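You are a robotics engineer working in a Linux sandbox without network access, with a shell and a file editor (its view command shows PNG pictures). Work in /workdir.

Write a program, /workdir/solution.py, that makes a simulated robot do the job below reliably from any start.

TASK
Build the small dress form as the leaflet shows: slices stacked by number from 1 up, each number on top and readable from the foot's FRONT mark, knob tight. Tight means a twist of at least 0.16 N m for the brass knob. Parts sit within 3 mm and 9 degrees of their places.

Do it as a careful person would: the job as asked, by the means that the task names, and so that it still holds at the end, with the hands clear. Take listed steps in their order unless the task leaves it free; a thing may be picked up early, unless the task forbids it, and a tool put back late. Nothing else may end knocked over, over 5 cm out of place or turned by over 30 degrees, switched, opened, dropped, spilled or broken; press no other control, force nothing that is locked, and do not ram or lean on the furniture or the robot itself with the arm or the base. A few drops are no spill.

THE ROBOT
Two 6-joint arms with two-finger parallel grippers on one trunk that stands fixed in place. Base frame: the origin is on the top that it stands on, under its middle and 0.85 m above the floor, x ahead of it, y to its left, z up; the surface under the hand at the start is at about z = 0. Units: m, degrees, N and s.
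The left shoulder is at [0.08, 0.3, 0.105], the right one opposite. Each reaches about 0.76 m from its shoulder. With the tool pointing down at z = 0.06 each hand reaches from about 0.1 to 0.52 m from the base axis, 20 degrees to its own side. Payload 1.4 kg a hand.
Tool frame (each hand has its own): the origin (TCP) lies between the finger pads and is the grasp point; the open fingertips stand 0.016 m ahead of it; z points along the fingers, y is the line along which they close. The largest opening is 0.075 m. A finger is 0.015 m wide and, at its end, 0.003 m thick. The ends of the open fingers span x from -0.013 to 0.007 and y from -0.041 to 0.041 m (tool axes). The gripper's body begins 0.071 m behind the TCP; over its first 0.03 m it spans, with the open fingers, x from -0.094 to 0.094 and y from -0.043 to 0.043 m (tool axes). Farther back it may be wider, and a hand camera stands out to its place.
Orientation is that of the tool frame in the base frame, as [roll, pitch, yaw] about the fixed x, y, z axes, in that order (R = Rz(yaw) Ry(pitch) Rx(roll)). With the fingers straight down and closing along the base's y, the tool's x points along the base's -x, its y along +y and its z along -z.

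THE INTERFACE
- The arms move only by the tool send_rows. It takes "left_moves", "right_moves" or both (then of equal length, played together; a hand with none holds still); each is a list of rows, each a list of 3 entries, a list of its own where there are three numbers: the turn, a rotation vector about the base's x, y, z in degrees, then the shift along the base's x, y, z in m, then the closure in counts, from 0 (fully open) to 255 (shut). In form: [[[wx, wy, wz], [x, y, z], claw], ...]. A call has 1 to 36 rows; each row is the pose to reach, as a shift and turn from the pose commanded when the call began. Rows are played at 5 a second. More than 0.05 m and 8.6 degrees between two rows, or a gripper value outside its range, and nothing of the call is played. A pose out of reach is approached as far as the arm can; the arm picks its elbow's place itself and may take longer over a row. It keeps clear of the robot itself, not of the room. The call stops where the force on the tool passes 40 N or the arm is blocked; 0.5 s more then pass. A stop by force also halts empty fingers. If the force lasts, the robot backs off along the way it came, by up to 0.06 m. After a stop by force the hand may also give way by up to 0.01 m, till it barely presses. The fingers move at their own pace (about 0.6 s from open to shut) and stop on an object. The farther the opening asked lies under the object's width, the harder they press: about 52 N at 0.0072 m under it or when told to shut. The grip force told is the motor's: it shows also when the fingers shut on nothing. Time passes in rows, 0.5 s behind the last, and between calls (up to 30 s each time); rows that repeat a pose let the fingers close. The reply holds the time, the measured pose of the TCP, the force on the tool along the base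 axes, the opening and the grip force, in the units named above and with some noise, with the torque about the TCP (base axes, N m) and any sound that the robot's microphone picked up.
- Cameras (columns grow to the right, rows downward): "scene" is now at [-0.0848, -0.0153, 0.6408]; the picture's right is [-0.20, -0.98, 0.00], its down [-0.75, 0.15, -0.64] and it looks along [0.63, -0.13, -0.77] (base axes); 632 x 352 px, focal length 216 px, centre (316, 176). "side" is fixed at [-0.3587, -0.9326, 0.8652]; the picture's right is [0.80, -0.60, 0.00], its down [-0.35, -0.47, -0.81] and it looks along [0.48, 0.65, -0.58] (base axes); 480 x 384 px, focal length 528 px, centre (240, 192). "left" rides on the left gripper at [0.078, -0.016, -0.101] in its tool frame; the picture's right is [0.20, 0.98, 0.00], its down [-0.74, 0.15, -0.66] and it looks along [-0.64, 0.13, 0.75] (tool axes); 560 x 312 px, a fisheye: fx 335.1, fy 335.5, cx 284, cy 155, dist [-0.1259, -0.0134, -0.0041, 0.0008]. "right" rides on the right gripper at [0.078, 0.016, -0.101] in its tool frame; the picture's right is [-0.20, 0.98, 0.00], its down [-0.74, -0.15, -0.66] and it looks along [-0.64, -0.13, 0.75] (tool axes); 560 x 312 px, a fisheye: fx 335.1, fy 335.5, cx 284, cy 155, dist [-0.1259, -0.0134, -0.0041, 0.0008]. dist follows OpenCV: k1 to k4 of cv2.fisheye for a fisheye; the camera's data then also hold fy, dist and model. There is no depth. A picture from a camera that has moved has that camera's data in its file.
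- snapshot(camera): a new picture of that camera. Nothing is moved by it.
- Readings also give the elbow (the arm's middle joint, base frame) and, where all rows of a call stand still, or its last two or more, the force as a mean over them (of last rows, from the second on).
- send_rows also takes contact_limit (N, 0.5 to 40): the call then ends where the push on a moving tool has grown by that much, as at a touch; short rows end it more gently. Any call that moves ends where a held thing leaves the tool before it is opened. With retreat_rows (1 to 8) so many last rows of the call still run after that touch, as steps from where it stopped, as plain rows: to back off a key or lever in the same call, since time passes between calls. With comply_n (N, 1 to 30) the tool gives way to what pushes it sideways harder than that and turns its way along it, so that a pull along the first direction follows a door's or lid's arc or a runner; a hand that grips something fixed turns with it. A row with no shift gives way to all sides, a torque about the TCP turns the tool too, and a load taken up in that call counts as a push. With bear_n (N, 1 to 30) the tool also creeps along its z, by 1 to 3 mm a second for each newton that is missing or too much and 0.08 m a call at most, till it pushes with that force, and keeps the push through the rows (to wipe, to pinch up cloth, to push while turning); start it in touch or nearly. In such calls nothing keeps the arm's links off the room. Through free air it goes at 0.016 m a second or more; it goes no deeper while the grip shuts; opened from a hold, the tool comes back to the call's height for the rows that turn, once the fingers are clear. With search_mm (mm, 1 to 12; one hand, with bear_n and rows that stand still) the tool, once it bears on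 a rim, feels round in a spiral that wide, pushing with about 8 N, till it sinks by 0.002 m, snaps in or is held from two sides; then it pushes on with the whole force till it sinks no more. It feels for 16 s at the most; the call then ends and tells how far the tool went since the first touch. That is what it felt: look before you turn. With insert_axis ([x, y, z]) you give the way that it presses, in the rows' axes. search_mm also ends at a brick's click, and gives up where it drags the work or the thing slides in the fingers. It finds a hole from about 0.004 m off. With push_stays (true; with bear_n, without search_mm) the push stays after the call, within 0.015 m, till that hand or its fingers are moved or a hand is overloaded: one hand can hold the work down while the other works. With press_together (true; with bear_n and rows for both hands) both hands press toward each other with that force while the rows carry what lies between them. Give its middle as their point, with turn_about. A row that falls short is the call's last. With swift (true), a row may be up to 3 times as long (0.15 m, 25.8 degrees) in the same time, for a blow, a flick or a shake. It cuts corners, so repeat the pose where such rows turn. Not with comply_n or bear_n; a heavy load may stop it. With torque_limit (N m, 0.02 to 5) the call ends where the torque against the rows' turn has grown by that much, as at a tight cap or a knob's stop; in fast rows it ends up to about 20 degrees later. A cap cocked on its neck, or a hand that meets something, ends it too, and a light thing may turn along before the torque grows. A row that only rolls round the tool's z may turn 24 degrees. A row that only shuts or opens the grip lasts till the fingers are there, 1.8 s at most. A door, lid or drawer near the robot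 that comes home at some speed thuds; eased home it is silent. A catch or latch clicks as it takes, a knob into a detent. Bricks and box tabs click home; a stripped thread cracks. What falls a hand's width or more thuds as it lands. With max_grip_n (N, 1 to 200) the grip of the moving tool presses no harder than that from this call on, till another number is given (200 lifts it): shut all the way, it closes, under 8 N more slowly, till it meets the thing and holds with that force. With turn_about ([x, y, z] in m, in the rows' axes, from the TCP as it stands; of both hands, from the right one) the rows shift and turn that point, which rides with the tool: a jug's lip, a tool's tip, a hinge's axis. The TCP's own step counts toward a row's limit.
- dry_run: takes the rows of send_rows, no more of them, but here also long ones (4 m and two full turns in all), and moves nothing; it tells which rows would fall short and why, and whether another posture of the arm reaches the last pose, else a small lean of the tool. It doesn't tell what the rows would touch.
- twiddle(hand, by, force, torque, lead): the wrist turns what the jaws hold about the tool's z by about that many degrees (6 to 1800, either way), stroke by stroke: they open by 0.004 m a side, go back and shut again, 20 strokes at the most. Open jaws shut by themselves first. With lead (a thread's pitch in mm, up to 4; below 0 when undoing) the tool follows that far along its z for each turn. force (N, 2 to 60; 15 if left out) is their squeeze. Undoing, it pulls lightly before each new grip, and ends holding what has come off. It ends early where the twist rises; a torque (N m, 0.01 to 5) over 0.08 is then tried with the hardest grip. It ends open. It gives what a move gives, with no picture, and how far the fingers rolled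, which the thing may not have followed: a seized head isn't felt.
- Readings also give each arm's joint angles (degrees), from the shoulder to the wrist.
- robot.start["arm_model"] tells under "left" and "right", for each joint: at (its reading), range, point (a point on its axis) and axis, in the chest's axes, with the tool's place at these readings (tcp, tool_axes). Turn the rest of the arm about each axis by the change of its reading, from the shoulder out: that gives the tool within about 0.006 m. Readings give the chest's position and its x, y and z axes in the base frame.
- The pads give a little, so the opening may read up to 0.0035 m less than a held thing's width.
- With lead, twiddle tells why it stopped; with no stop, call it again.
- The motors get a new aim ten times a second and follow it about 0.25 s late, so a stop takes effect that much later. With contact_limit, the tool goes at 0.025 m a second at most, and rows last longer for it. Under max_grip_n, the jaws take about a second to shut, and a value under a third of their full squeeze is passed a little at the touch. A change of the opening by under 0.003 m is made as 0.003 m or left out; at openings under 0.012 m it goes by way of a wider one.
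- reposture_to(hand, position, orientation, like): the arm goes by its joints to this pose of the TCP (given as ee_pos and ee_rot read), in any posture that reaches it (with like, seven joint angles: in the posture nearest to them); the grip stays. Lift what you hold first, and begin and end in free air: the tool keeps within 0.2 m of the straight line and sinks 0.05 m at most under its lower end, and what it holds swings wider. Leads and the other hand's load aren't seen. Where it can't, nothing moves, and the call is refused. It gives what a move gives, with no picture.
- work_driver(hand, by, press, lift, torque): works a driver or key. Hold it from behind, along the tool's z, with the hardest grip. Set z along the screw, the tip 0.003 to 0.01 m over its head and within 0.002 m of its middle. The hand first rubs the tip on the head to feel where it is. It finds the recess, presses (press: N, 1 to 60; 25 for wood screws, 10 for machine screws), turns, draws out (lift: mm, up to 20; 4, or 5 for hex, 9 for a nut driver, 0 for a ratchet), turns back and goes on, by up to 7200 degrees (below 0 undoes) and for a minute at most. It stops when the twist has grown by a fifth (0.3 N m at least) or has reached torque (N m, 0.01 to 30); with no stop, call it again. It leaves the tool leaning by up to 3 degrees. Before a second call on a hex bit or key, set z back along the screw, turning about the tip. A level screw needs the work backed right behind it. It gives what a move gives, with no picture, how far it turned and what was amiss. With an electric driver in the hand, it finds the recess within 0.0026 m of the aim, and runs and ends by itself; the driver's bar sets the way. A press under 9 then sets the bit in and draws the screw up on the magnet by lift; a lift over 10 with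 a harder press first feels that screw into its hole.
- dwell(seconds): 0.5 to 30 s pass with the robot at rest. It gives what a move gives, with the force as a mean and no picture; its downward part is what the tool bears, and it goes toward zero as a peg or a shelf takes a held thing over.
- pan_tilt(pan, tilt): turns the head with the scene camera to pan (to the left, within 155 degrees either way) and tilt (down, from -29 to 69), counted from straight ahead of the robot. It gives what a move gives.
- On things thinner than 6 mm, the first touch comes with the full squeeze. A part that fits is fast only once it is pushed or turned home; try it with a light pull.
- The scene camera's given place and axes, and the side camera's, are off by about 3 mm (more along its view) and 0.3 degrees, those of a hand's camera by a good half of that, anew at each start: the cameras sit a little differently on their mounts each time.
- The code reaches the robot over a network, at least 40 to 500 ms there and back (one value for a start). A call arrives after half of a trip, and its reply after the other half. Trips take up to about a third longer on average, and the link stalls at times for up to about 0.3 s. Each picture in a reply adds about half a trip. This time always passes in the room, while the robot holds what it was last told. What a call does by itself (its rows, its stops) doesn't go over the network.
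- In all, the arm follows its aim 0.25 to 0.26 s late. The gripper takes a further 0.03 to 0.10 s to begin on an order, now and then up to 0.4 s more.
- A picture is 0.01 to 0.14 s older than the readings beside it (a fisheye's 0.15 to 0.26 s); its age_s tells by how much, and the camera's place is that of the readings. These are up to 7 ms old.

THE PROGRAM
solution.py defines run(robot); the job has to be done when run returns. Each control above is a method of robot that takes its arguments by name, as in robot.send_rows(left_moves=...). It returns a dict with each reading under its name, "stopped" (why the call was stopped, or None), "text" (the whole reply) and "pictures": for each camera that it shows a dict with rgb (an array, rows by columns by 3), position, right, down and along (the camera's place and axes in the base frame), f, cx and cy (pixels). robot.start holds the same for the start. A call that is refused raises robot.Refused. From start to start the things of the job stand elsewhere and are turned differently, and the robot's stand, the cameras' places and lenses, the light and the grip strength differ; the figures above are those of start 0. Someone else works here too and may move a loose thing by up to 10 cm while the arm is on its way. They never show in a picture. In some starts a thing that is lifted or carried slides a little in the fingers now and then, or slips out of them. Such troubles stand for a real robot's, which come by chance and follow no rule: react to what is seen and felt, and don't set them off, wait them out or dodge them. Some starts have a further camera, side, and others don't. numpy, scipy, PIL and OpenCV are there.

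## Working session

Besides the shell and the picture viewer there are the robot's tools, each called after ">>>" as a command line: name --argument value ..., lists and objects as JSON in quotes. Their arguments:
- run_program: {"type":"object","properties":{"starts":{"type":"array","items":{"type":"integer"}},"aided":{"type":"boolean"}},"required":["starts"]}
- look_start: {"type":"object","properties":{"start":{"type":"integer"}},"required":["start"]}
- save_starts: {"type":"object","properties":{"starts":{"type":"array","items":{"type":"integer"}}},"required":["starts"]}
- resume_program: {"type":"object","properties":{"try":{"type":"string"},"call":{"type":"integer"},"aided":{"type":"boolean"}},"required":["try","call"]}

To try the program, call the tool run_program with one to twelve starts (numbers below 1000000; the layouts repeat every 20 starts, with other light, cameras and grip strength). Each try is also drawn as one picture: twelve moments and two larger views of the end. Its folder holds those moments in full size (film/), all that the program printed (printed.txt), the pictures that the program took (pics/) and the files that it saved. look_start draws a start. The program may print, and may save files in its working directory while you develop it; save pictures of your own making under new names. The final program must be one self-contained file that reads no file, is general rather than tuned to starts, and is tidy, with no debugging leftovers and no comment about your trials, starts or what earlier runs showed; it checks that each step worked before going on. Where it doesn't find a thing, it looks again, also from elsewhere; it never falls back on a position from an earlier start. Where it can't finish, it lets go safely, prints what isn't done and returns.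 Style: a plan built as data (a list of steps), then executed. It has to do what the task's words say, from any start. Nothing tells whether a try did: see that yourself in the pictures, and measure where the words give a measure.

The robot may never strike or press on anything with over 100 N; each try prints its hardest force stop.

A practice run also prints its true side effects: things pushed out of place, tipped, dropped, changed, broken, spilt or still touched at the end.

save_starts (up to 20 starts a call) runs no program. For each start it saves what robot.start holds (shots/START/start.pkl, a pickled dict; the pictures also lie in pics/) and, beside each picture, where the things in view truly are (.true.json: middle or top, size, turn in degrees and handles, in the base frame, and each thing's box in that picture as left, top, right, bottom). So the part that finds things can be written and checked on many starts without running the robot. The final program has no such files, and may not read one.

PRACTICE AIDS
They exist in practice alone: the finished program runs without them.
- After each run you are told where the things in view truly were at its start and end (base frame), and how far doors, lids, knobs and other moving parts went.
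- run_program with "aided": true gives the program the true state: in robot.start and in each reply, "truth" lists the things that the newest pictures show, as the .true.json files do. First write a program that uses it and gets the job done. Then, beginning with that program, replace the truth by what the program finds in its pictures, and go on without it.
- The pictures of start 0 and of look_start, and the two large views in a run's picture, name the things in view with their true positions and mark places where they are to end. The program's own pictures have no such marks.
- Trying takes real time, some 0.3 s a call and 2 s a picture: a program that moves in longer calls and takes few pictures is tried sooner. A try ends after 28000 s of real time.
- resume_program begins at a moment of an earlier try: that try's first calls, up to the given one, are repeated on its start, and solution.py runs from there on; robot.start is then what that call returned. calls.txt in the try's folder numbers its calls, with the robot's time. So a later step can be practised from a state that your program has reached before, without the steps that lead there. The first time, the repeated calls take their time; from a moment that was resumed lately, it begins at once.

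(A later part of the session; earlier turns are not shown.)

View /workdir/tmp/scene.png

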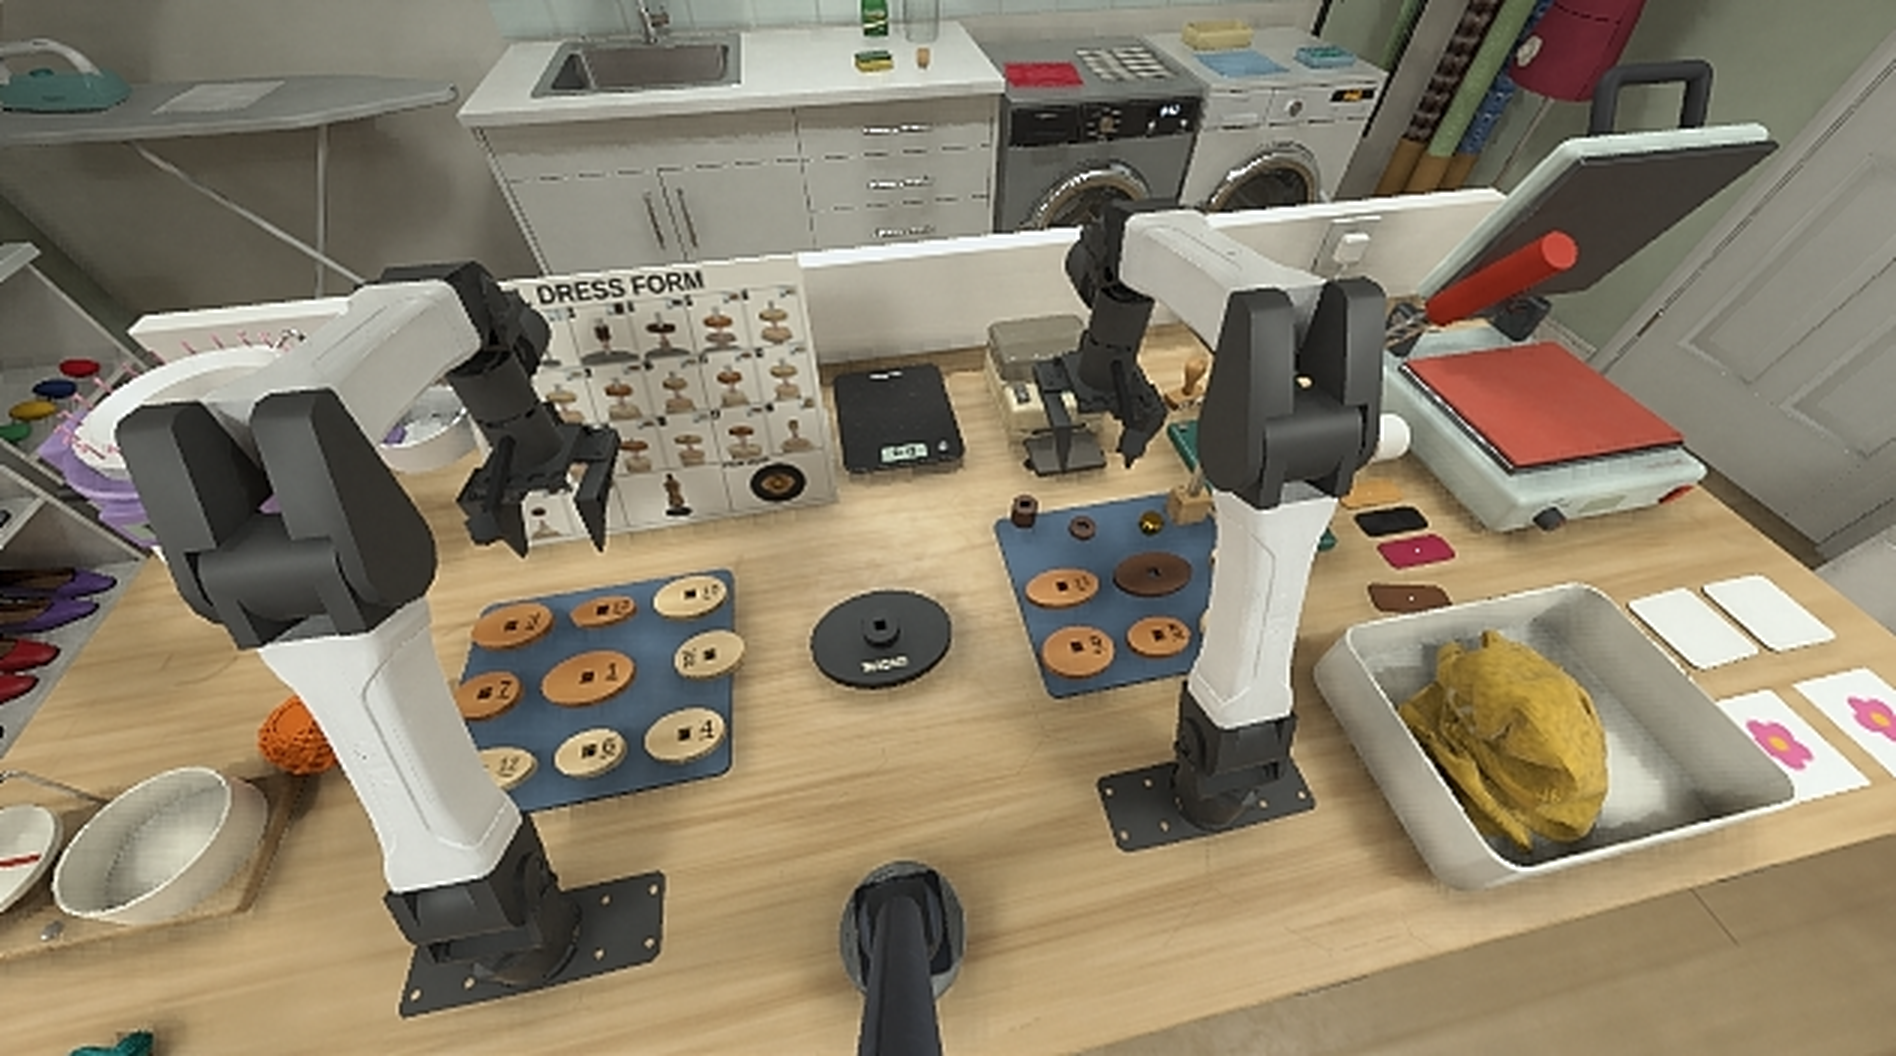

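View /workdir/tmp/side.png

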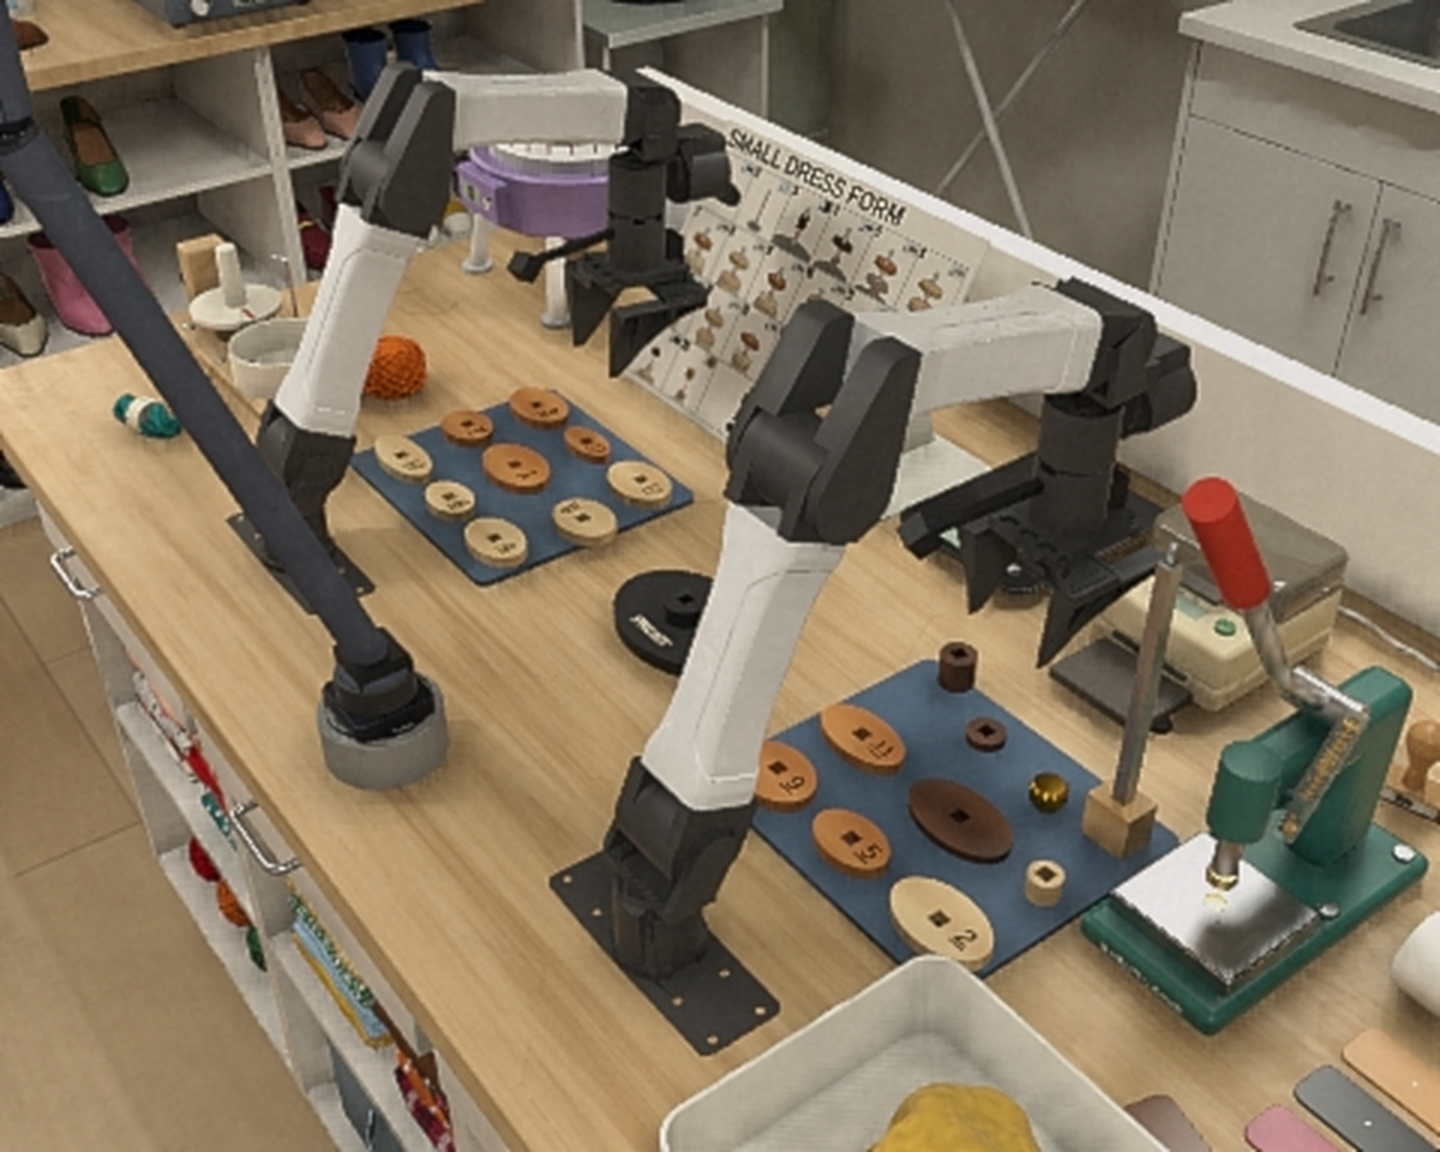

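View /workdir/tmp/left.png

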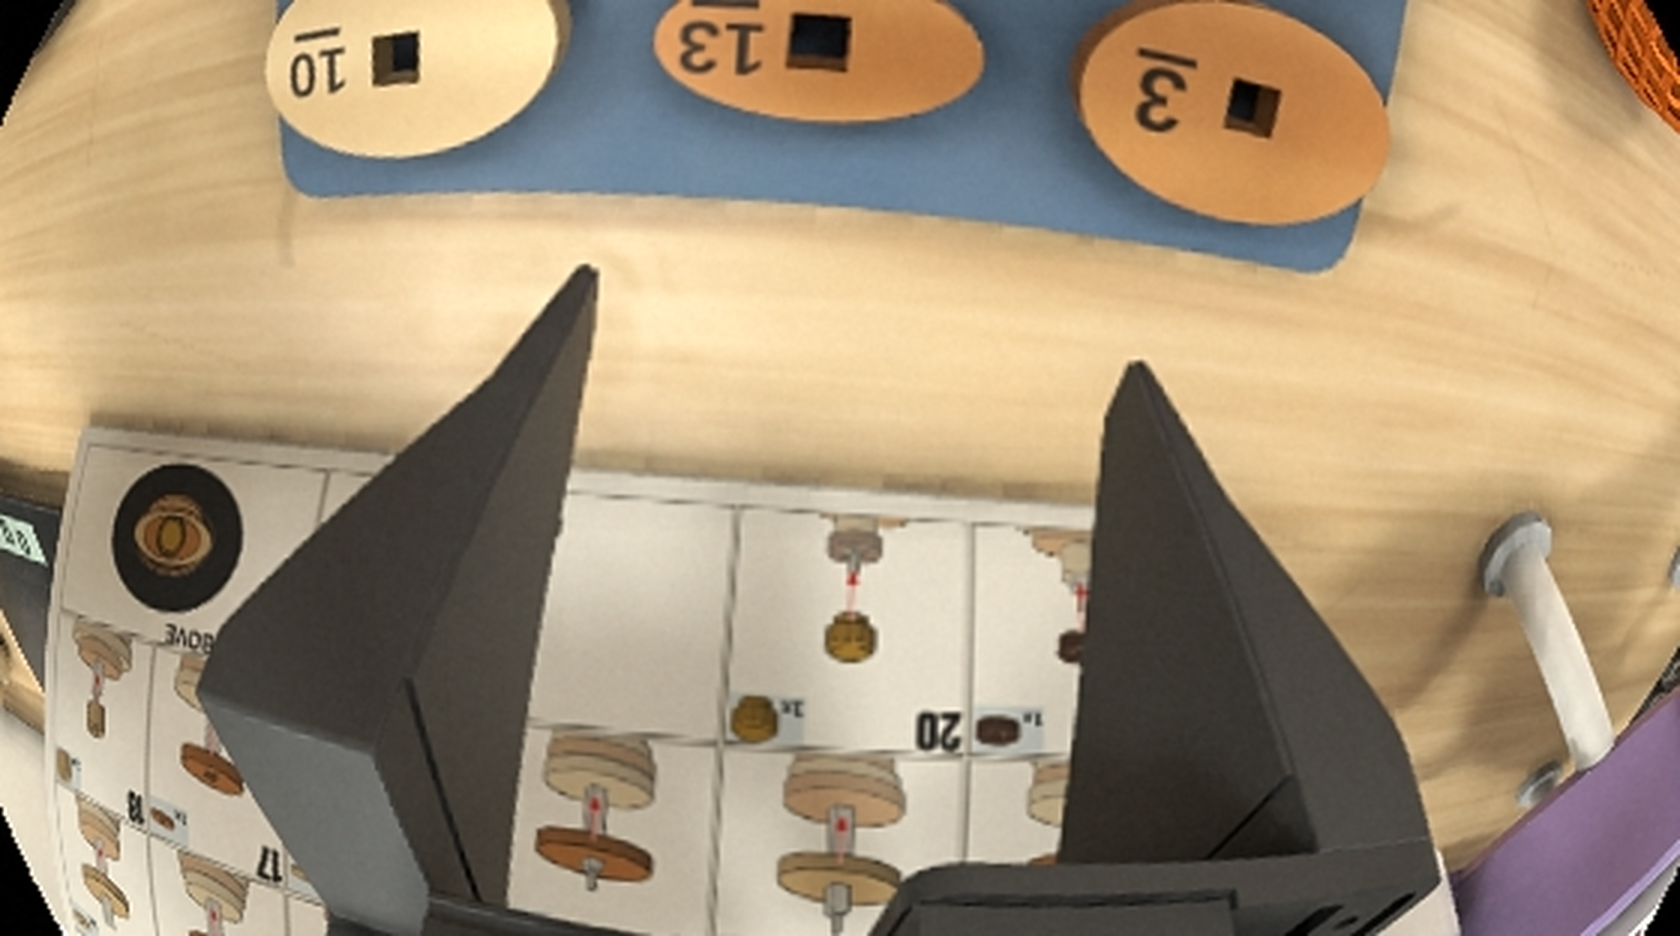

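View /workdir/tmp/right.png

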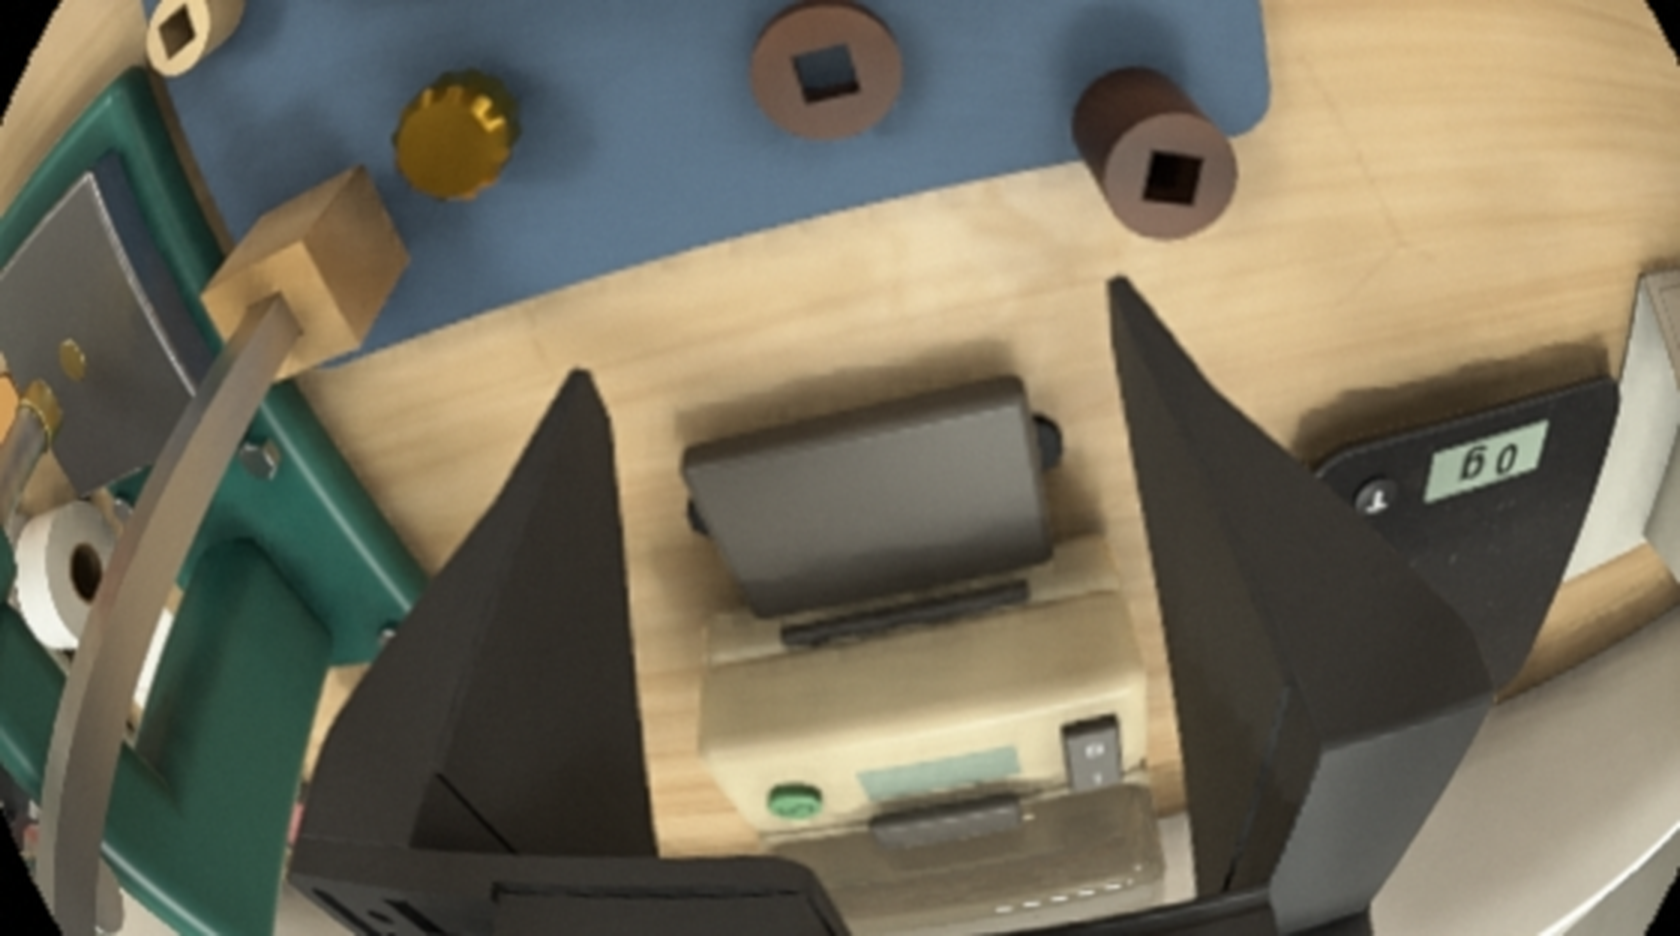

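```bash
cd /workdir; python3 -c "
import json,glob,pickle
for s in range(20):
    d=pickle.load(open(f'shots/{s}/start.pkl','rb'))
    print('--- start',s,list(d['pictures']),d['left_ee_pos'],d['right_ee_pos'],d['head pan, tilt'],d['pictures']['scene']['position'],d['pictures']['scene']['f'],d['pictures']['left']['f'],d['pictures']['left']['rgb'].shape)
    th={}
    for f in glob.glob(f'shots/{s}/pics/*.true.json'):
        for t in json.load(open(f))['things']:
            th[(t['name'],tuple(t['centre']))]=t
    if s<4:
        for t in th.values(): print('  ',t['name'],t['centre'],t['size'],t['yaw'],t['tilt'])
    else:
        for t in th.values():
            if t['name']!='plywood slice': print('  ',t['name'],t['centre'],t['size'],t['yaw'],t['tilt'])
        print('   slices',sum(t['name']=='plywood slice' for t in th.values()),[ (t['yaw']) for t in th.values() if t['name']=='plywood slice'])
"
```

```text
--- start 0 ['scene', 'right', 'left', 'side'] [0.3994, 0.2925, 0.1158] [0.3993, -0.292, 0.1229] [-11.5, 50.2] [-0.0848 -0.0153  0.6408] 216.4 335.1 (312, 560, 3)
   dress form foot [0.285, -0.02, 0.018] [0.156, 0.116, 0.036] -90.0 0
   square spine [0.39, -0.427, 0.142] [0.012, 0.012, 0.267] -90.0 0
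   thick column [0.422, -0.221, 0.023] [0.032, 0.032, 0.03] -108.0 0
   oval hem plate [0.305, -0.347, 0.013] [0.096, 0.059, 0.009] -90.0 0
   plywood slice [0.294, 0.287, 0.014] [0.09, 0.058, 0.012] -90.0 0
   plywood slice [0.222, -0.414, 0.014] [0.087, 0.056, 0.012] -90.0 0
   plywood slice [0.377, 0.379, 0.014] [0.082, 0.054, 0.012] -90.0 0
   plywood slice [0.211, 0.185, 0.014] [0.075, 0.05, 0.012] -90.0 0
   plywood slice [0.222, -0.317, 0.014] [0.069, 0.046, 0.012] -90.0 0
   plywood slice [0.211, 0.274, 0.014] [0.062, 0.042, 0.012] -90.0 0
   plywood slice [0.294, 0.387, 0.014] [0.065, 0.049, 0.012] -90.0 0
   plywood slice [0.297, 0.164, 0.014] [0.072, 0.053, 0.012] 94.0 0
   plywood slice [0.222, -0.225, 0.014] [0.078, 0.058, 0.012] -90.0 0
   plywood slice [0.377, 0.188, 0.014] [0.08, 0.054, 0.012] -90.0 0
   plywood slice [0.305, -0.234, 0.014] [0.086, 0.048, 0.012] -90.0 0
   plywood slice [0.211, 0.373, 0.014] [0.094, 0.042, 0.012] -90.0 0
--- start 1 ['scene', 'right', 'left', 'side'] [0.4006, 0.2927, 0.1152] [0.3997, -0.2934, 0.1222] [-0.8, 52.9] [-0.0858 -0.001   0.6373] 234.4 335.1 (312, 560, 3)
   dress form foot [0.27, -0.027, 0.018] [0.156, 0.116, 0.036] -83.0 0
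   square spine [0.39, -0.427, 0.142] [0.012, 0.012, 0.267] -90.0 0
   thick column [0.39, -0.222, 0.023] [0.032, 0.032, 0.03] -90.0 0
   oval hem plate [0.305, -0.347, 0.013] [0.096, 0.059, 0.009] -90.0 0
   plywood slice [0.305, 0.289, 0.014] [0.09, 0.058, 0.012] -90.0 0
   plywood slice [0.222, -0.414, 0.014] [0.087, 0.056, 0.012] -90.0 0
   plywood slice [0.388, 0.38, 0.014] [0.082, 0.054, 0.012] -90.0 0
   plywood slice [0.222, 0.187, 0.014] [0.075, 0.05, 0.012] -90.0 0
   plywood slice [0.222, -0.317, 0.014] [0.069, 0.046, 0.012] -90.0 0
   plywood slice [0.205, 0.268, 0.014] [0.062, 0.042, 0.012] -13.0 0
   plywood slice [0.305, 0.389, 0.014] [0.065, 0.049, 0.012] -90.0 0
   plywood slice [0.305, 0.185, 0.014] [0.072, 0.053, 0.012] -90.0 0
   plywood slice [0.222, -0.225, 0.014] [0.078, 0.058, 0.012] -90.0 0
   plywood slice [0.388, 0.189, 0.014] [0.08, 0.054, 0.012] -90.0 0
   plywood slice [0.305, -0.234, 0.014] [0.086, 0.048, 0.012] -90.0 0
   plywood slice [0.222, 0.374, 0.014] [0.094, 0.042, 0.012] -90.0 0
--- start 2 ['scene', 'right', 'left', 'side'] [0.3991, 0.2916, 0.1254] [0.3986, -0.2928, 0.1227] [-6.8, 49.2] [-0.0828 -0.0091  0.6423] 253.8 335.1 (312, 560, 3)
   dress form foot [0.285, -0.02, 0.018] [0.156, 0.116, 0.036] -90.0 0
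   square spine [0.39, -0.427, 0.142] [0.012, 0.012, 0.267] -90.0 0
   thick column [0.403, -0.197, 0.023] [0.032, 0.032, 0.03] 99.0 0
   oval hem plate [0.305, -0.347, 0.013] [0.096, 0.059, 0.009] -90.0 0
   plywood slice [0.305, 0.289, 0.014] [0.09, 0.058, 0.012] -90.0 0
   plywood slice [0.222, -0.414, 0.014] [0.087, 0.056, 0.012] -90.0 0
   plywood slice [0.406, 0.382, 0.014] [0.082, 0.054, 0.012] 73.0 0
   plywood slice [0.222, 0.187, 0.014] [0.075, 0.05, 0.012] -90.0 0
   plywood slice [0.222, -0.317, 0.014] [0.069, 0.046, 0.012] -90.0 0
   plywood slice [0.222, 0.276, 0.014] [0.062, 0.042, 0.012] -90.0 0
   plywood slice [0.305, 0.389, 0.014] [0.065, 0.049, 0.012] -90.0 0
   plywood slice [0.305, 0.185, 0.014] [0.072, 0.053, 0.012] -90.0 0
   plywood slice [0.222, -0.225, 0.014] [0.078, 0.058, 0.012] -90.0 0
   plywood slice [0.388, 0.189, 0.014] [0.08, 0.054, 0.012] -90.0 0
   plywood slice [0.305, -0.234, 0.014] [0.086, 0.048, 0.012] -90.0 0
   plywood slice [0.222, 0.374, 0.014] [0.094, 0.042, 0.012] -90.0 0
--- start 3 ['scene', 'right', 'left', 'side'] [0.4007, 0.2933, 0.1269] [0.3993, -0.2934, 0.1225] [-0.3, 46.9] [-8.020e-02 -4.000e-04  6.454e-01] 221.6 335.1 (312, 560, 3)
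   dress form foot [0.274, -0.038, 0.018] [0.156, 0.116, 0.036] -92.0 0
   square spine [0.39, -0.427, 0.142] [0.012, 0.012, 0.267] -90.0 0
   thick column [0.39, -0.222, 0.023] [0.032, 0.032, 0.03] -90.0 0
   oval hem plate [0.305, -0.347, 0.013] [0.096, 0.059, 0.009] -90.0 0
   plywood slice [0.305, 0.289, 0.014] [0.09, 0.058, 0.012] -90.0 0
   plywood slice [0.222, -0.414, 0.014] [0.087, 0.056, 0.012] -90.0 0
   plywood slice [0.388, 0.38, 0.014] [0.082, 0.054, 0.012] -90.0 0
   plywood slice [0.222, 0.187, 0.014] [0.075, 0.05, 0.012] -90.0 0
   plywood slice [0.222, -0.317, 0.014] [0.069, 0.046, 0.012] -90.0 0
   plywood slice [0.222, 0.276, 0.014] [0.062, 0.042, 0.012] -90.0 0
   plywood slice [0.305, 0.389, 0.014] [0.065, 0.049, 0.012] -90.0 0
   plywood slice [0.305, 0.185, 0.014] [0.072, 0.053, 0.012] -90.0 0
   plywood slice [0.227, -0.212, 0.014] [0.078, 0.058, 0.012] 0.0 0
   plywood slice [0.404, 0.172, 0.014] [0.08, 0.054, 0.012] 64.0 0
   plywood slice [0.305, -0.234, 0.014] [0.086, 0.048, 0.012] -90.0 0
   plywood slice [0.222, 0.374, 0.014] [0.094, 0.042, 0.012] -90.0 0
--- start 4 ['scene', 'right', 'left', 'side'] [0.399, 0.2933, 0.1159] [0.4009, -0.2934, 0.1226] [-1.0, 59.4] [-0.0927 -0.0011  0.6292] 273.0 335.1 (312, 560, 3)
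   dress form foot [0.271, -0.032, 0.018] [0.156, 0.116, 0.036] -89.0 0
   square spine [0.39, -0.427, 0.142] [0.012, 0.012, 0.267] -90.0 0
   thick column [0.42, -0.213, 0.023] [0.032, 0.032, 0.03] -15.0 0
   oval hem plate [0.305, -0.347, 0.013] [0.096, 0.059, 0.009] -90.0 0
   slices 12 [-91.0, -90.0, -91.0, -91.0, -90.0, -91.0, -91.0, -91.0, -90.0, -91.0, -90.0, -91.0]
--- start 5 ['scene', 'right', 'left', 'side'] [0.3994, 0.2918, 0.1067] [0.3977, -0.293, 0.1261] [-0.3, 60.0] [-9.340e-02 -4.000e-04  6.286e-01] 269.3 335.1 (312, 560, 3)
   dress form foot [0.274, -0.038, 0.018] [0.156, 0.116, 0.036] -91.0 0
   square spine [0.39, -0.427, 0.142] [0.012, 0.012, 0.267] -90.0 0
   thick column [0.398, -0.198, 0.023] [0.032, 0.032, 0.03] -10.0 0
   oval hem plate [0.305, -0.347, 0.013] [0.096, 0.059, 0.009] -90.0 0
   slices 12 [-90.0, -90.0, -90.0, -90.0, -90.0, -90.0, -90.0, -90.0, -90.0, -90.0, -90.0, -90.0]
--- start 6 ['scene', 'right', 'left', 'side'] [0.4002, 0.2924, 0.1156] [0.3998, -0.2923, 0.1227] [-6.8, 51.9] [-0.0853 -0.0089  0.6386] 264.4 335.1 (312, 560, 3)
   dress form foot [0.272, -0.023, 0.018] [0.156, 0.116, 0.036] -91.0 0
   square spine [0.39, -0.427, 0.142] [0.012, 0.012, 0.267] -90.0 0
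   thick column [0.367, -0.229, 0.023] [0.032, 0.032, 0.03] 131.0 0
   oval hem plate [0.305, -0.347, 0.013] [0.096, 0.059, 0.009] -90.0 0
   slices 12 [-90.0, -90.0, -33.0, -90.0, -90.0, -90.0, -90.0, -90.0, -90.0, -31.0, -90.0, -90.0]
--- start 7 ['scene', 'right', 'left', 'side'] [0.3993, 0.292, 0.1096] [0.4005, -0.2926, 0.122] [-2.6, 60.5] [-0.0941 -0.003   0.6279] 235.6 335.1 (312, 560, 3)
   dress form foot [0.272, -0.024, 0.018] [0.156, 0.116, 0.036] -88.0 0
   square spine [0.39, -0.427, 0.142] [0.012, 0.012, 0.267] -90.0 0
   thick column [0.438, -0.447, 0.02] [0.032, 0.032, 0.03] 25.0 26
   oval hem plate [0.305, -0.347, 0.013] [0.096, 0.059, 0.009] -90.0 0
   slices 12 [-90.0, -90.0, -90.0, -90.0, -90.0, -90.0, -90.0, -90.0, -90.0, -90.0, -90.0, -90.0]
--- start 8 ['scene', 'right', 'left', 'side'] [0.399, 0.292, 0.1156] [0.4007, -0.2926, 0.1228] [0.7, 46.1] [-0.0796  0.001   0.6465] 286.3 335.1 (312, 560, 3)
   dress form foot [0.272, -0.021, 0.018] [0.156, 0.116, 0.036] -89.0 0
   square spine [0.39, -0.427, 0.142] [0.012, 0.012, 0.267] -90.0 0
   thick column [0.376, -0.198, 0.023] [0.032, 0.032, 0.03] -49.0 0
   oval hem plate [0.305, -0.347, 0.013] [0.096, 0.059, 0.009] -90.0 0
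   slices 12 [-90.0, -90.0, -90.0, -90.0, -90.0, -90.0, -90.0, -90.0, -90.0, -90.0, -90.0, -90.0]
--- start 9 ['scene', 'right', 'left', 'side'] [0.3989, 0.2934, 0.1267] [0.4002, -0.2914, 0.1229] [0.3, 62.9] [-9.670e-02  4.000e-04  6.252e-01] 224.7 335.1 (312, 560, 3)
   dress form foot [0.285, -0.02, 0.018] [0.156, 0.116, 0.036] -90.0 0
   square spine [0.399, -0.42, 0.142] [0.012, 0.012, 0.267] -88.0 0
   thick column [0.372, -0.204, 0.023] [0.032, 0.032, 0.03] 45.0 0
   oval hem plate [0.311, -0.343, 0.013] [0.096, 0.059, 0.009] -88.0 0
   slices 12 [-90.0, -88.0, -90.0, -90.0, -88.0, -90.0, -90.0, -90.0, -88.0, -90.0, -88.0, -90.0]
--- start 10 ['scene', 'right', 'left', 'side'] [0.3995, 0.2933, 0.1152] [0.3998, -0.2925, 0.1228] [6.5, 47.9] [-0.0816  0.0089  0.644 ] 218.2 335.1 (312, 560, 3)
   dress form foot [0.285, -0.02, 0.018] [0.156, 0.116, 0.036] -90.0 0
   square spine [0.39, -0.427, 0.142] [0.012, 0.012, 0.267] -90.0 0
   thick column [0.39, -0.222, 0.023] [0.032, 0.032, 0.03] -90.0 0
   oval hem plate [0.305, -0.347, 0.013] [0.096, 0.059, 0.009] -90.0 0
   slices 12 [-90.0, -90.0, -90.0, -90.0, -90.0, -90.0, -90.0, -90.0, -90.0, -90.0, -90.0, -90.0]
--- start 11 ['scene', 'right', 'left', 'side'] [0.4007, 0.2917, 0.1272] [0.3988, -0.2923, 0.1221] [-9.7, 57.1] [-0.0912 -0.0118  0.632 ] 279.9 335.1 (312, 560, 3)
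   dress form foot [0.272, -0.027, 0.018] [0.156, 0.116, 0.036] -91.0 0
   square spine [0.39, -0.427, 0.142] [0.012, 0.012, 0.267] -90.0 0
   thick column [0.418, -0.214, 0.023] [0.032, 0.032, 0.03] 136.0 0
   oval hem plate [0.305, -0.347, 0.013] [0.096, 0.059, 0.009] -90.0 0
   slices 12 [-90.0, -90.0, -90.0, -90.0, -90.0, -90.0, -90.0, -90.0, -90.0, -90.0, -90.0, -90.0]
--- start 12 ['scene', 'right', 'left', 'side'] [0.3985, 0.2925, 0.106] [0.3993, -0.2922, 0.122] [-2.4, 49.4] [-0.0826 -0.0033  0.6419] 255.1 335.1 (312, 560, 3)
   dress form foot [0.276, -0.039, 0.018] [0.156, 0.116, 0.036] -91.0 0
   square spine [0.39, -0.427, 0.142] [0.012, 0.012, 0.267] -90.0 0
   thick column [0.374, -0.193, 0.023] [0.032, 0.032, 0.03] -46.0 0
   oval hem plate [0.305, -0.347, 0.013] [0.096, 0.059, 0.009] -90.0 0
   slices 12 [-90.0, -90.0, -90.0, -90.0, -90.0, -90.0, -97.0, -90.0, 10.0, -90.0, -90.0, -90.0]
--- start 13 ['scene', 'right', 'left', 'side'] [0.3989, 0.2921, 0.1156] [0.3991, -0.2931, 0.1229] [-4.8, 53.7] [-0.0869 -0.0062  0.6362] 290.4 335.1 (312, 560, 3)
   dress form foot [0.274, -0.029, 0.018] [0.156, 0.116, 0.036] -84.0 0
   square spine [0.39, -0.427, 0.142] [0.012, 0.012, 0.267] -90.0 0
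   thick column [0.364, -0.231, 0.023] [0.032, 0.032, 0.03] 23.0 0
   oval hem plate [0.305, -0.347, 0.013] [0.096, 0.059, 0.009] -90.0 0
   slices 12 [-90.0, -90.0, -90.0, -90.0, -90.0, -90.0, -90.0, -90.0, -90.0, -90.0, -90.0, -90.0]
--- start 14 ['scene', 'right', 'left', 'side'] [0.3999, 0.2933, 0.1149] [0.3999, -0.2932, 0.1223] [-4.3, 51.1] [-0.0842 -0.0057  0.6397] 220.9 335.1 (312, 560, 3)
   dress form foot [0.285, -0.02, 0.018] [0.156, 0.116, 0.036] -90.0 0
   square spine [0.39, -0.427, 0.142] [0.012, 0.012, 0.267] -90.0 0
   thick column [0.412, -0.19, 0.023] [0.032, 0.032, 0.03] -18.0 0
   oval hem plate [0.305, -0.347, 0.013] [0.096, 0.059, 0.009] -90.0 0
   slices 12 [-90.0, -90.0, -162.0, -90.0, -90.0, -90.0, -90.0, -90.0, -90.0, -90.0, -90.0, -138.0]
--- start 15 ['scene', 'right', 'left', 'side'] [0.3995, 0.2918, 0.1169] [0.4, -0.2919, 0.1232] [-0.9, 48.4] [-0.0816 -0.0012  0.6433] 280.2 335.1 (312, 560, 3)
   dress form foot [0.271, -0.03, 0.018] [0.156, 0.116, 0.036] -84.0 0
   square spine [0.39, -0.427, 0.142] [0.012, 0.012, 0.267] -90.0 0
   thick column [0.404, -0.211, 0.023] [0.032, 0.032, 0.03] -123.0 0
   oval hem plate [0.305, -0.347, 0.013] [0.096, 0.059, 0.009] -90.0 0
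   slices 12 [-90.0, -90.0, -90.0, -90.0, -90.0, -90.0, -90.0, -90.0, -90.0, -90.0, -90.0, -90.0]
--- start 16 ['scene', 'right', 'left', 'side'] [0.3998, 0.2921, 0.1149] [0.4006, -0.2918, 0.1224] [-4.4, 52.2] [-0.0852 -0.0057  0.6382] 285.6 335.1 (312, 560, 3)
   dress form foot [0.276, -0.037, 0.018] [0.156, 0.116, 0.036] -91.0 0
   square spine [0.39, -0.427, 0.142] [0.012, 0.012, 0.267] -90.0 0
   thick column [0.346, -0.452, 0.023] [0.032, 0.032, 0.03] 12.0 0
   oval hem plate [0.305, -0.347, 0.013] [0.096, 0.059, 0.009] -90.0 0
   slices 12 [-90.0, -90.0, -10.0, -90.0, 0.0, -90.0, -90.0, -90.0, -90.0, -90.0, -90.0, 160.0]
--- start 17 ['scene', 'right', 'left', 'side'] [0.399, 0.2924, 0.121] [0.3963, -0.2918, 0.1266] [4.3, 51.5] [-0.0846  0.0056  0.6391] 246.8 335.1 (312, 560, 3)
   dress form foot [0.279, -0.033, 0.018] [0.156, 0.116, 0.036] -86.0 0
   square spine [0.39, -0.427, 0.142] [0.012, 0.012, 0.267] -90.0 0
   thick column [0.415, -0.195, 0.023] [0.032, 0.032, 0.03] -151.0 0
   oval hem plate [0.305, -0.347, 0.013] [0.096, 0.059, 0.009] -90.0 0
   slices 12 [-90.0, -90.0, -90.0, -90.0, -90.0, -90.0, -90.0, -90.0, -90.0, -90.0, -90.0, -90.0]
--- start 18 ['scene', 'right', 'left', 'side'] [0.4001, 0.2924, 0.1135] [0.401, -0.2922, 0.122] [-7.9, 46.2] [-0.0804 -0.0111  0.6463] 258.5 335.1 (312, 560, 3)
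   dress form foot [0.285, -0.02, 0.018] [0.156, 0.116, 0.036] -90.0 0
   square spine [0.39, -0.427, 0.142] [0.012, 0.012, 0.267] -90.0 0
   thick column [0.439, -0.285, 0.02] [0.032, 0.032, 0.03] 18.0 24
   oval hem plate [0.305, -0.347, 0.013] [0.096, 0.059, 0.009] -90.0 0
   slices 12 [-90.0, -90.0, -90.0, -90.0, -90.0, -90.0, -90.0, -90.0, -90.0, -177.0, -90.0, -90.0]
--- start 19 ['scene', 'right', 'left', 'side'] [0.3993, 0.2919, 0.106] [0.3996, -0.2932, 0.1241] [-8.9, 55.8] [-0.0896 -0.0109  0.6336] 233.9 335.1 (312, 560, 3)
   dress form foot [0.276, -0.03, 0.018] [0.156, 0.116, 0.036] -92.0 0
   square spine [0.39, -0.427, 0.142] [0.012, 0.012, 0.267] -90.0 0
   thick column [0.378, -0.197, 0.023] [0.032, 0.032, 0.03] 76.0 0
   oval hem plate [0.305, -0.347, 0.013] [0.096, 0.059, 0.009] -90.0 0
   slices 12 [-90.0, -90.0, 135.0, -90.0, -90.0, -90.0, -90.0, -90.0, -90.0, -90.0, -90.0, -90.0]
```

```bash
cd /workdir; python3 -c "
from PIL import Image
for k in range(3):
    W=Image.new('RGB',(632*3,352*3))
    for i in range(9):
        s=k*9+i+1
        if s>19: break
        W.paste(Image.open(f'shots/{s}/pics/000_scene.png'),(632*(i%3),352*(i//3)))
    W.save(f'tmp/m{k}.png')
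"
```

```text
(no output)
```

View /workdir/tmp/m0.png

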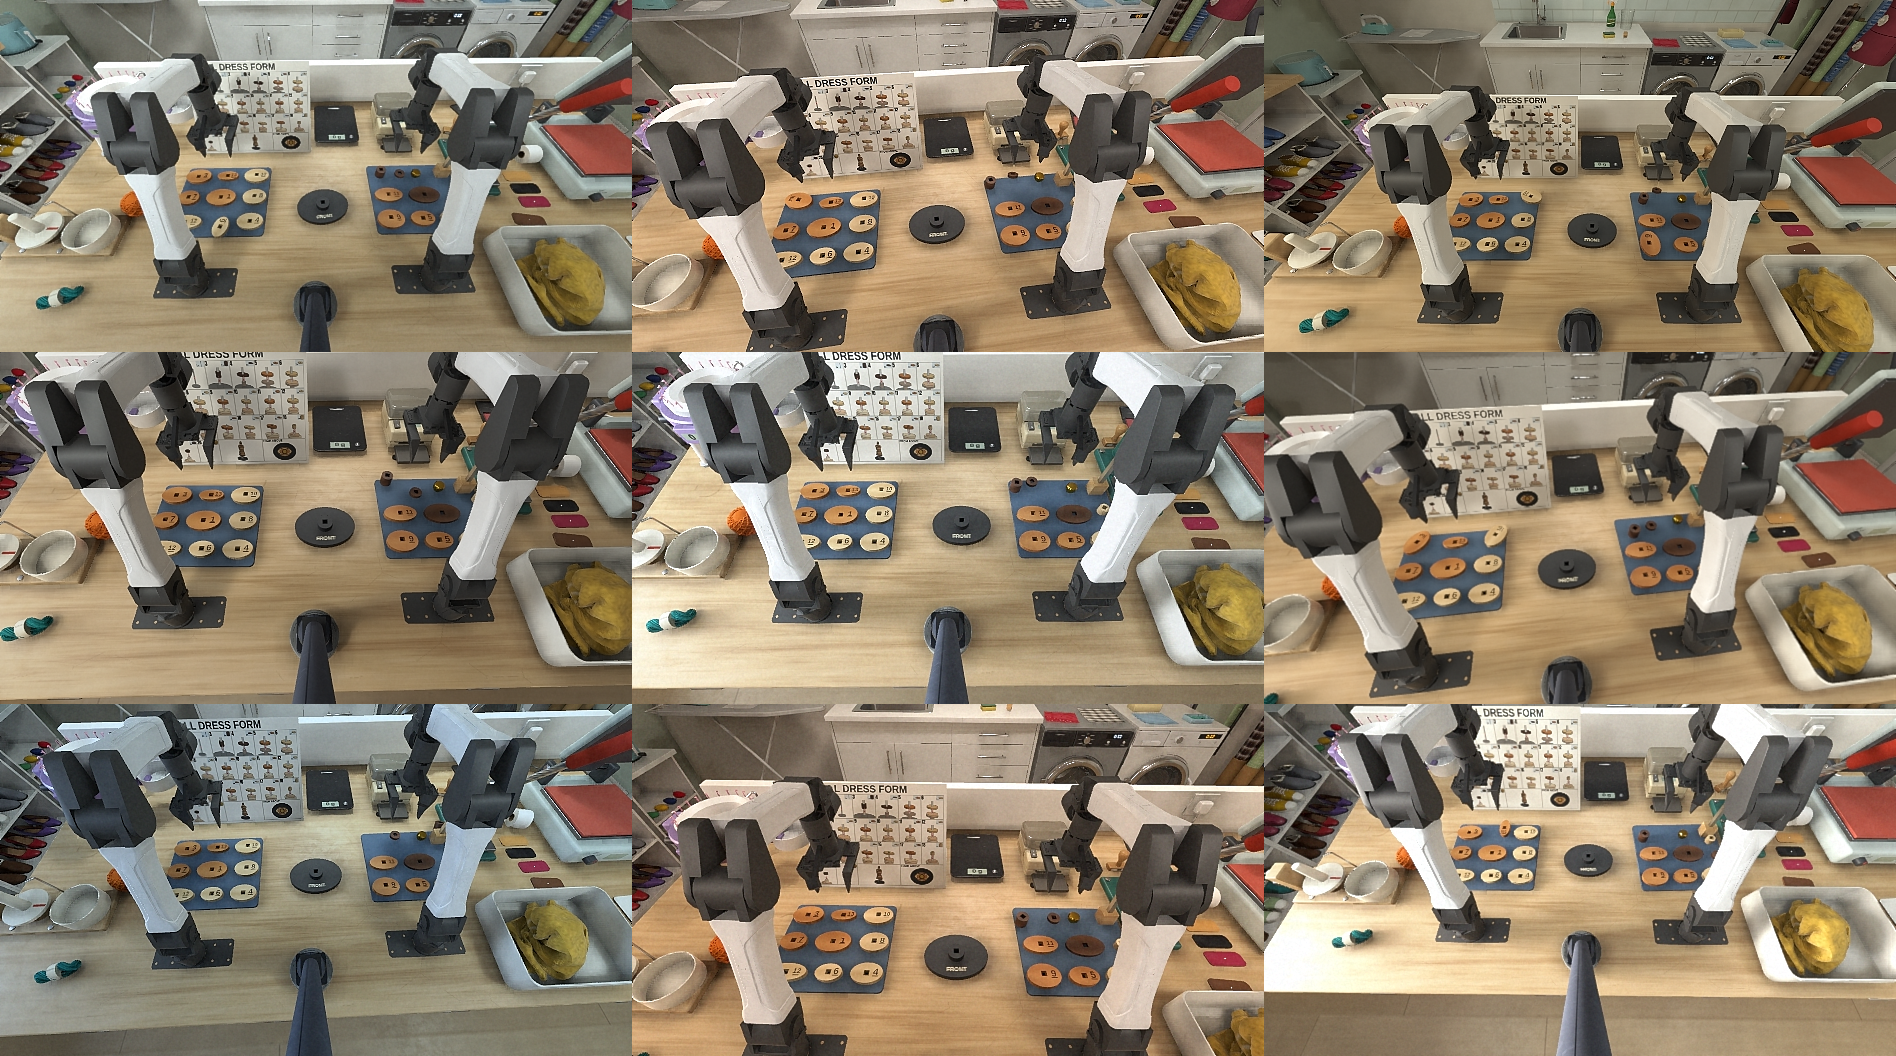

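View /workdir/tmp/m1.png

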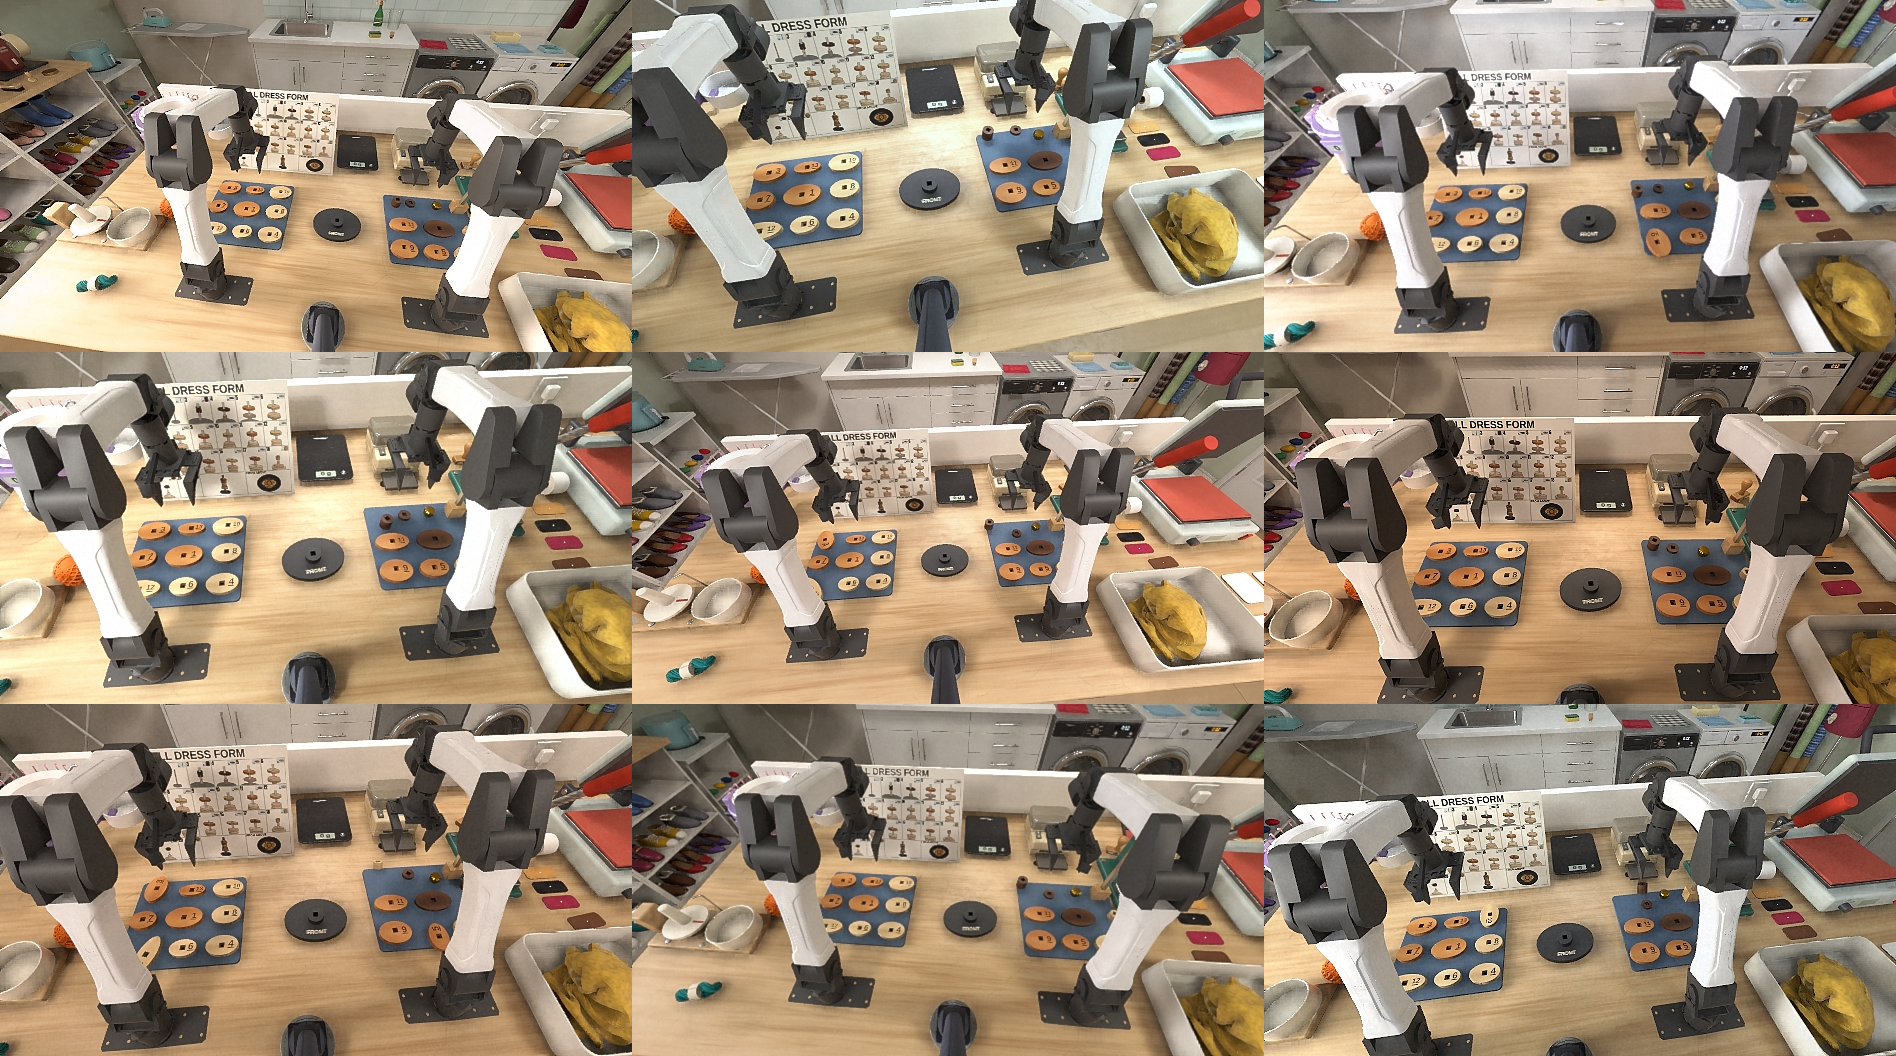

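```bash
cd /workdir; python3 -c "
from PIL import Image, ImageDraw
W=Image.new('RGB',(470*4,262*5))
for s in range(20):
    im=Image.open(f'shots/{s}/pics/000_right.png').resize((470,262)); ImageDraw.Draw(im).text((5,245),str(s),fill='red')
    W.paste(im,(470*(s%4),262*(s//4)))
W.save(f'tmp/m0.png')
W=Image.new('RGB',(380*5,330*4))
for s in range(20):
    im=Image.open(f'shots/{s}/pics/000_side.png'); 
    import json,numpy as np
    c=json.load(open(f'shots/{s}/pics/000_side.json'))
    p=np.array([0.33,-0.33,0.03])-c['position']; z=p@c['along']; u=c['cx']+c['f']*(p@c['right'])/z; v=c['cy']+c['f']*(p@c['down'])/z
    k=c['f']/z*0.2
    im=im.crop((int(u-k),int(v-k*0.87),int(u+k),int(v+k*.87))).resize((380,330),Image.LANCZOS)
    ImageDraw.Draw(im).text((5,5),str(s),fill='red')
    W.paste(im,(380*(s%5),330*(s//5)))
W.save(f'tmp/m1.png')
"
```

```text
(no output)
```

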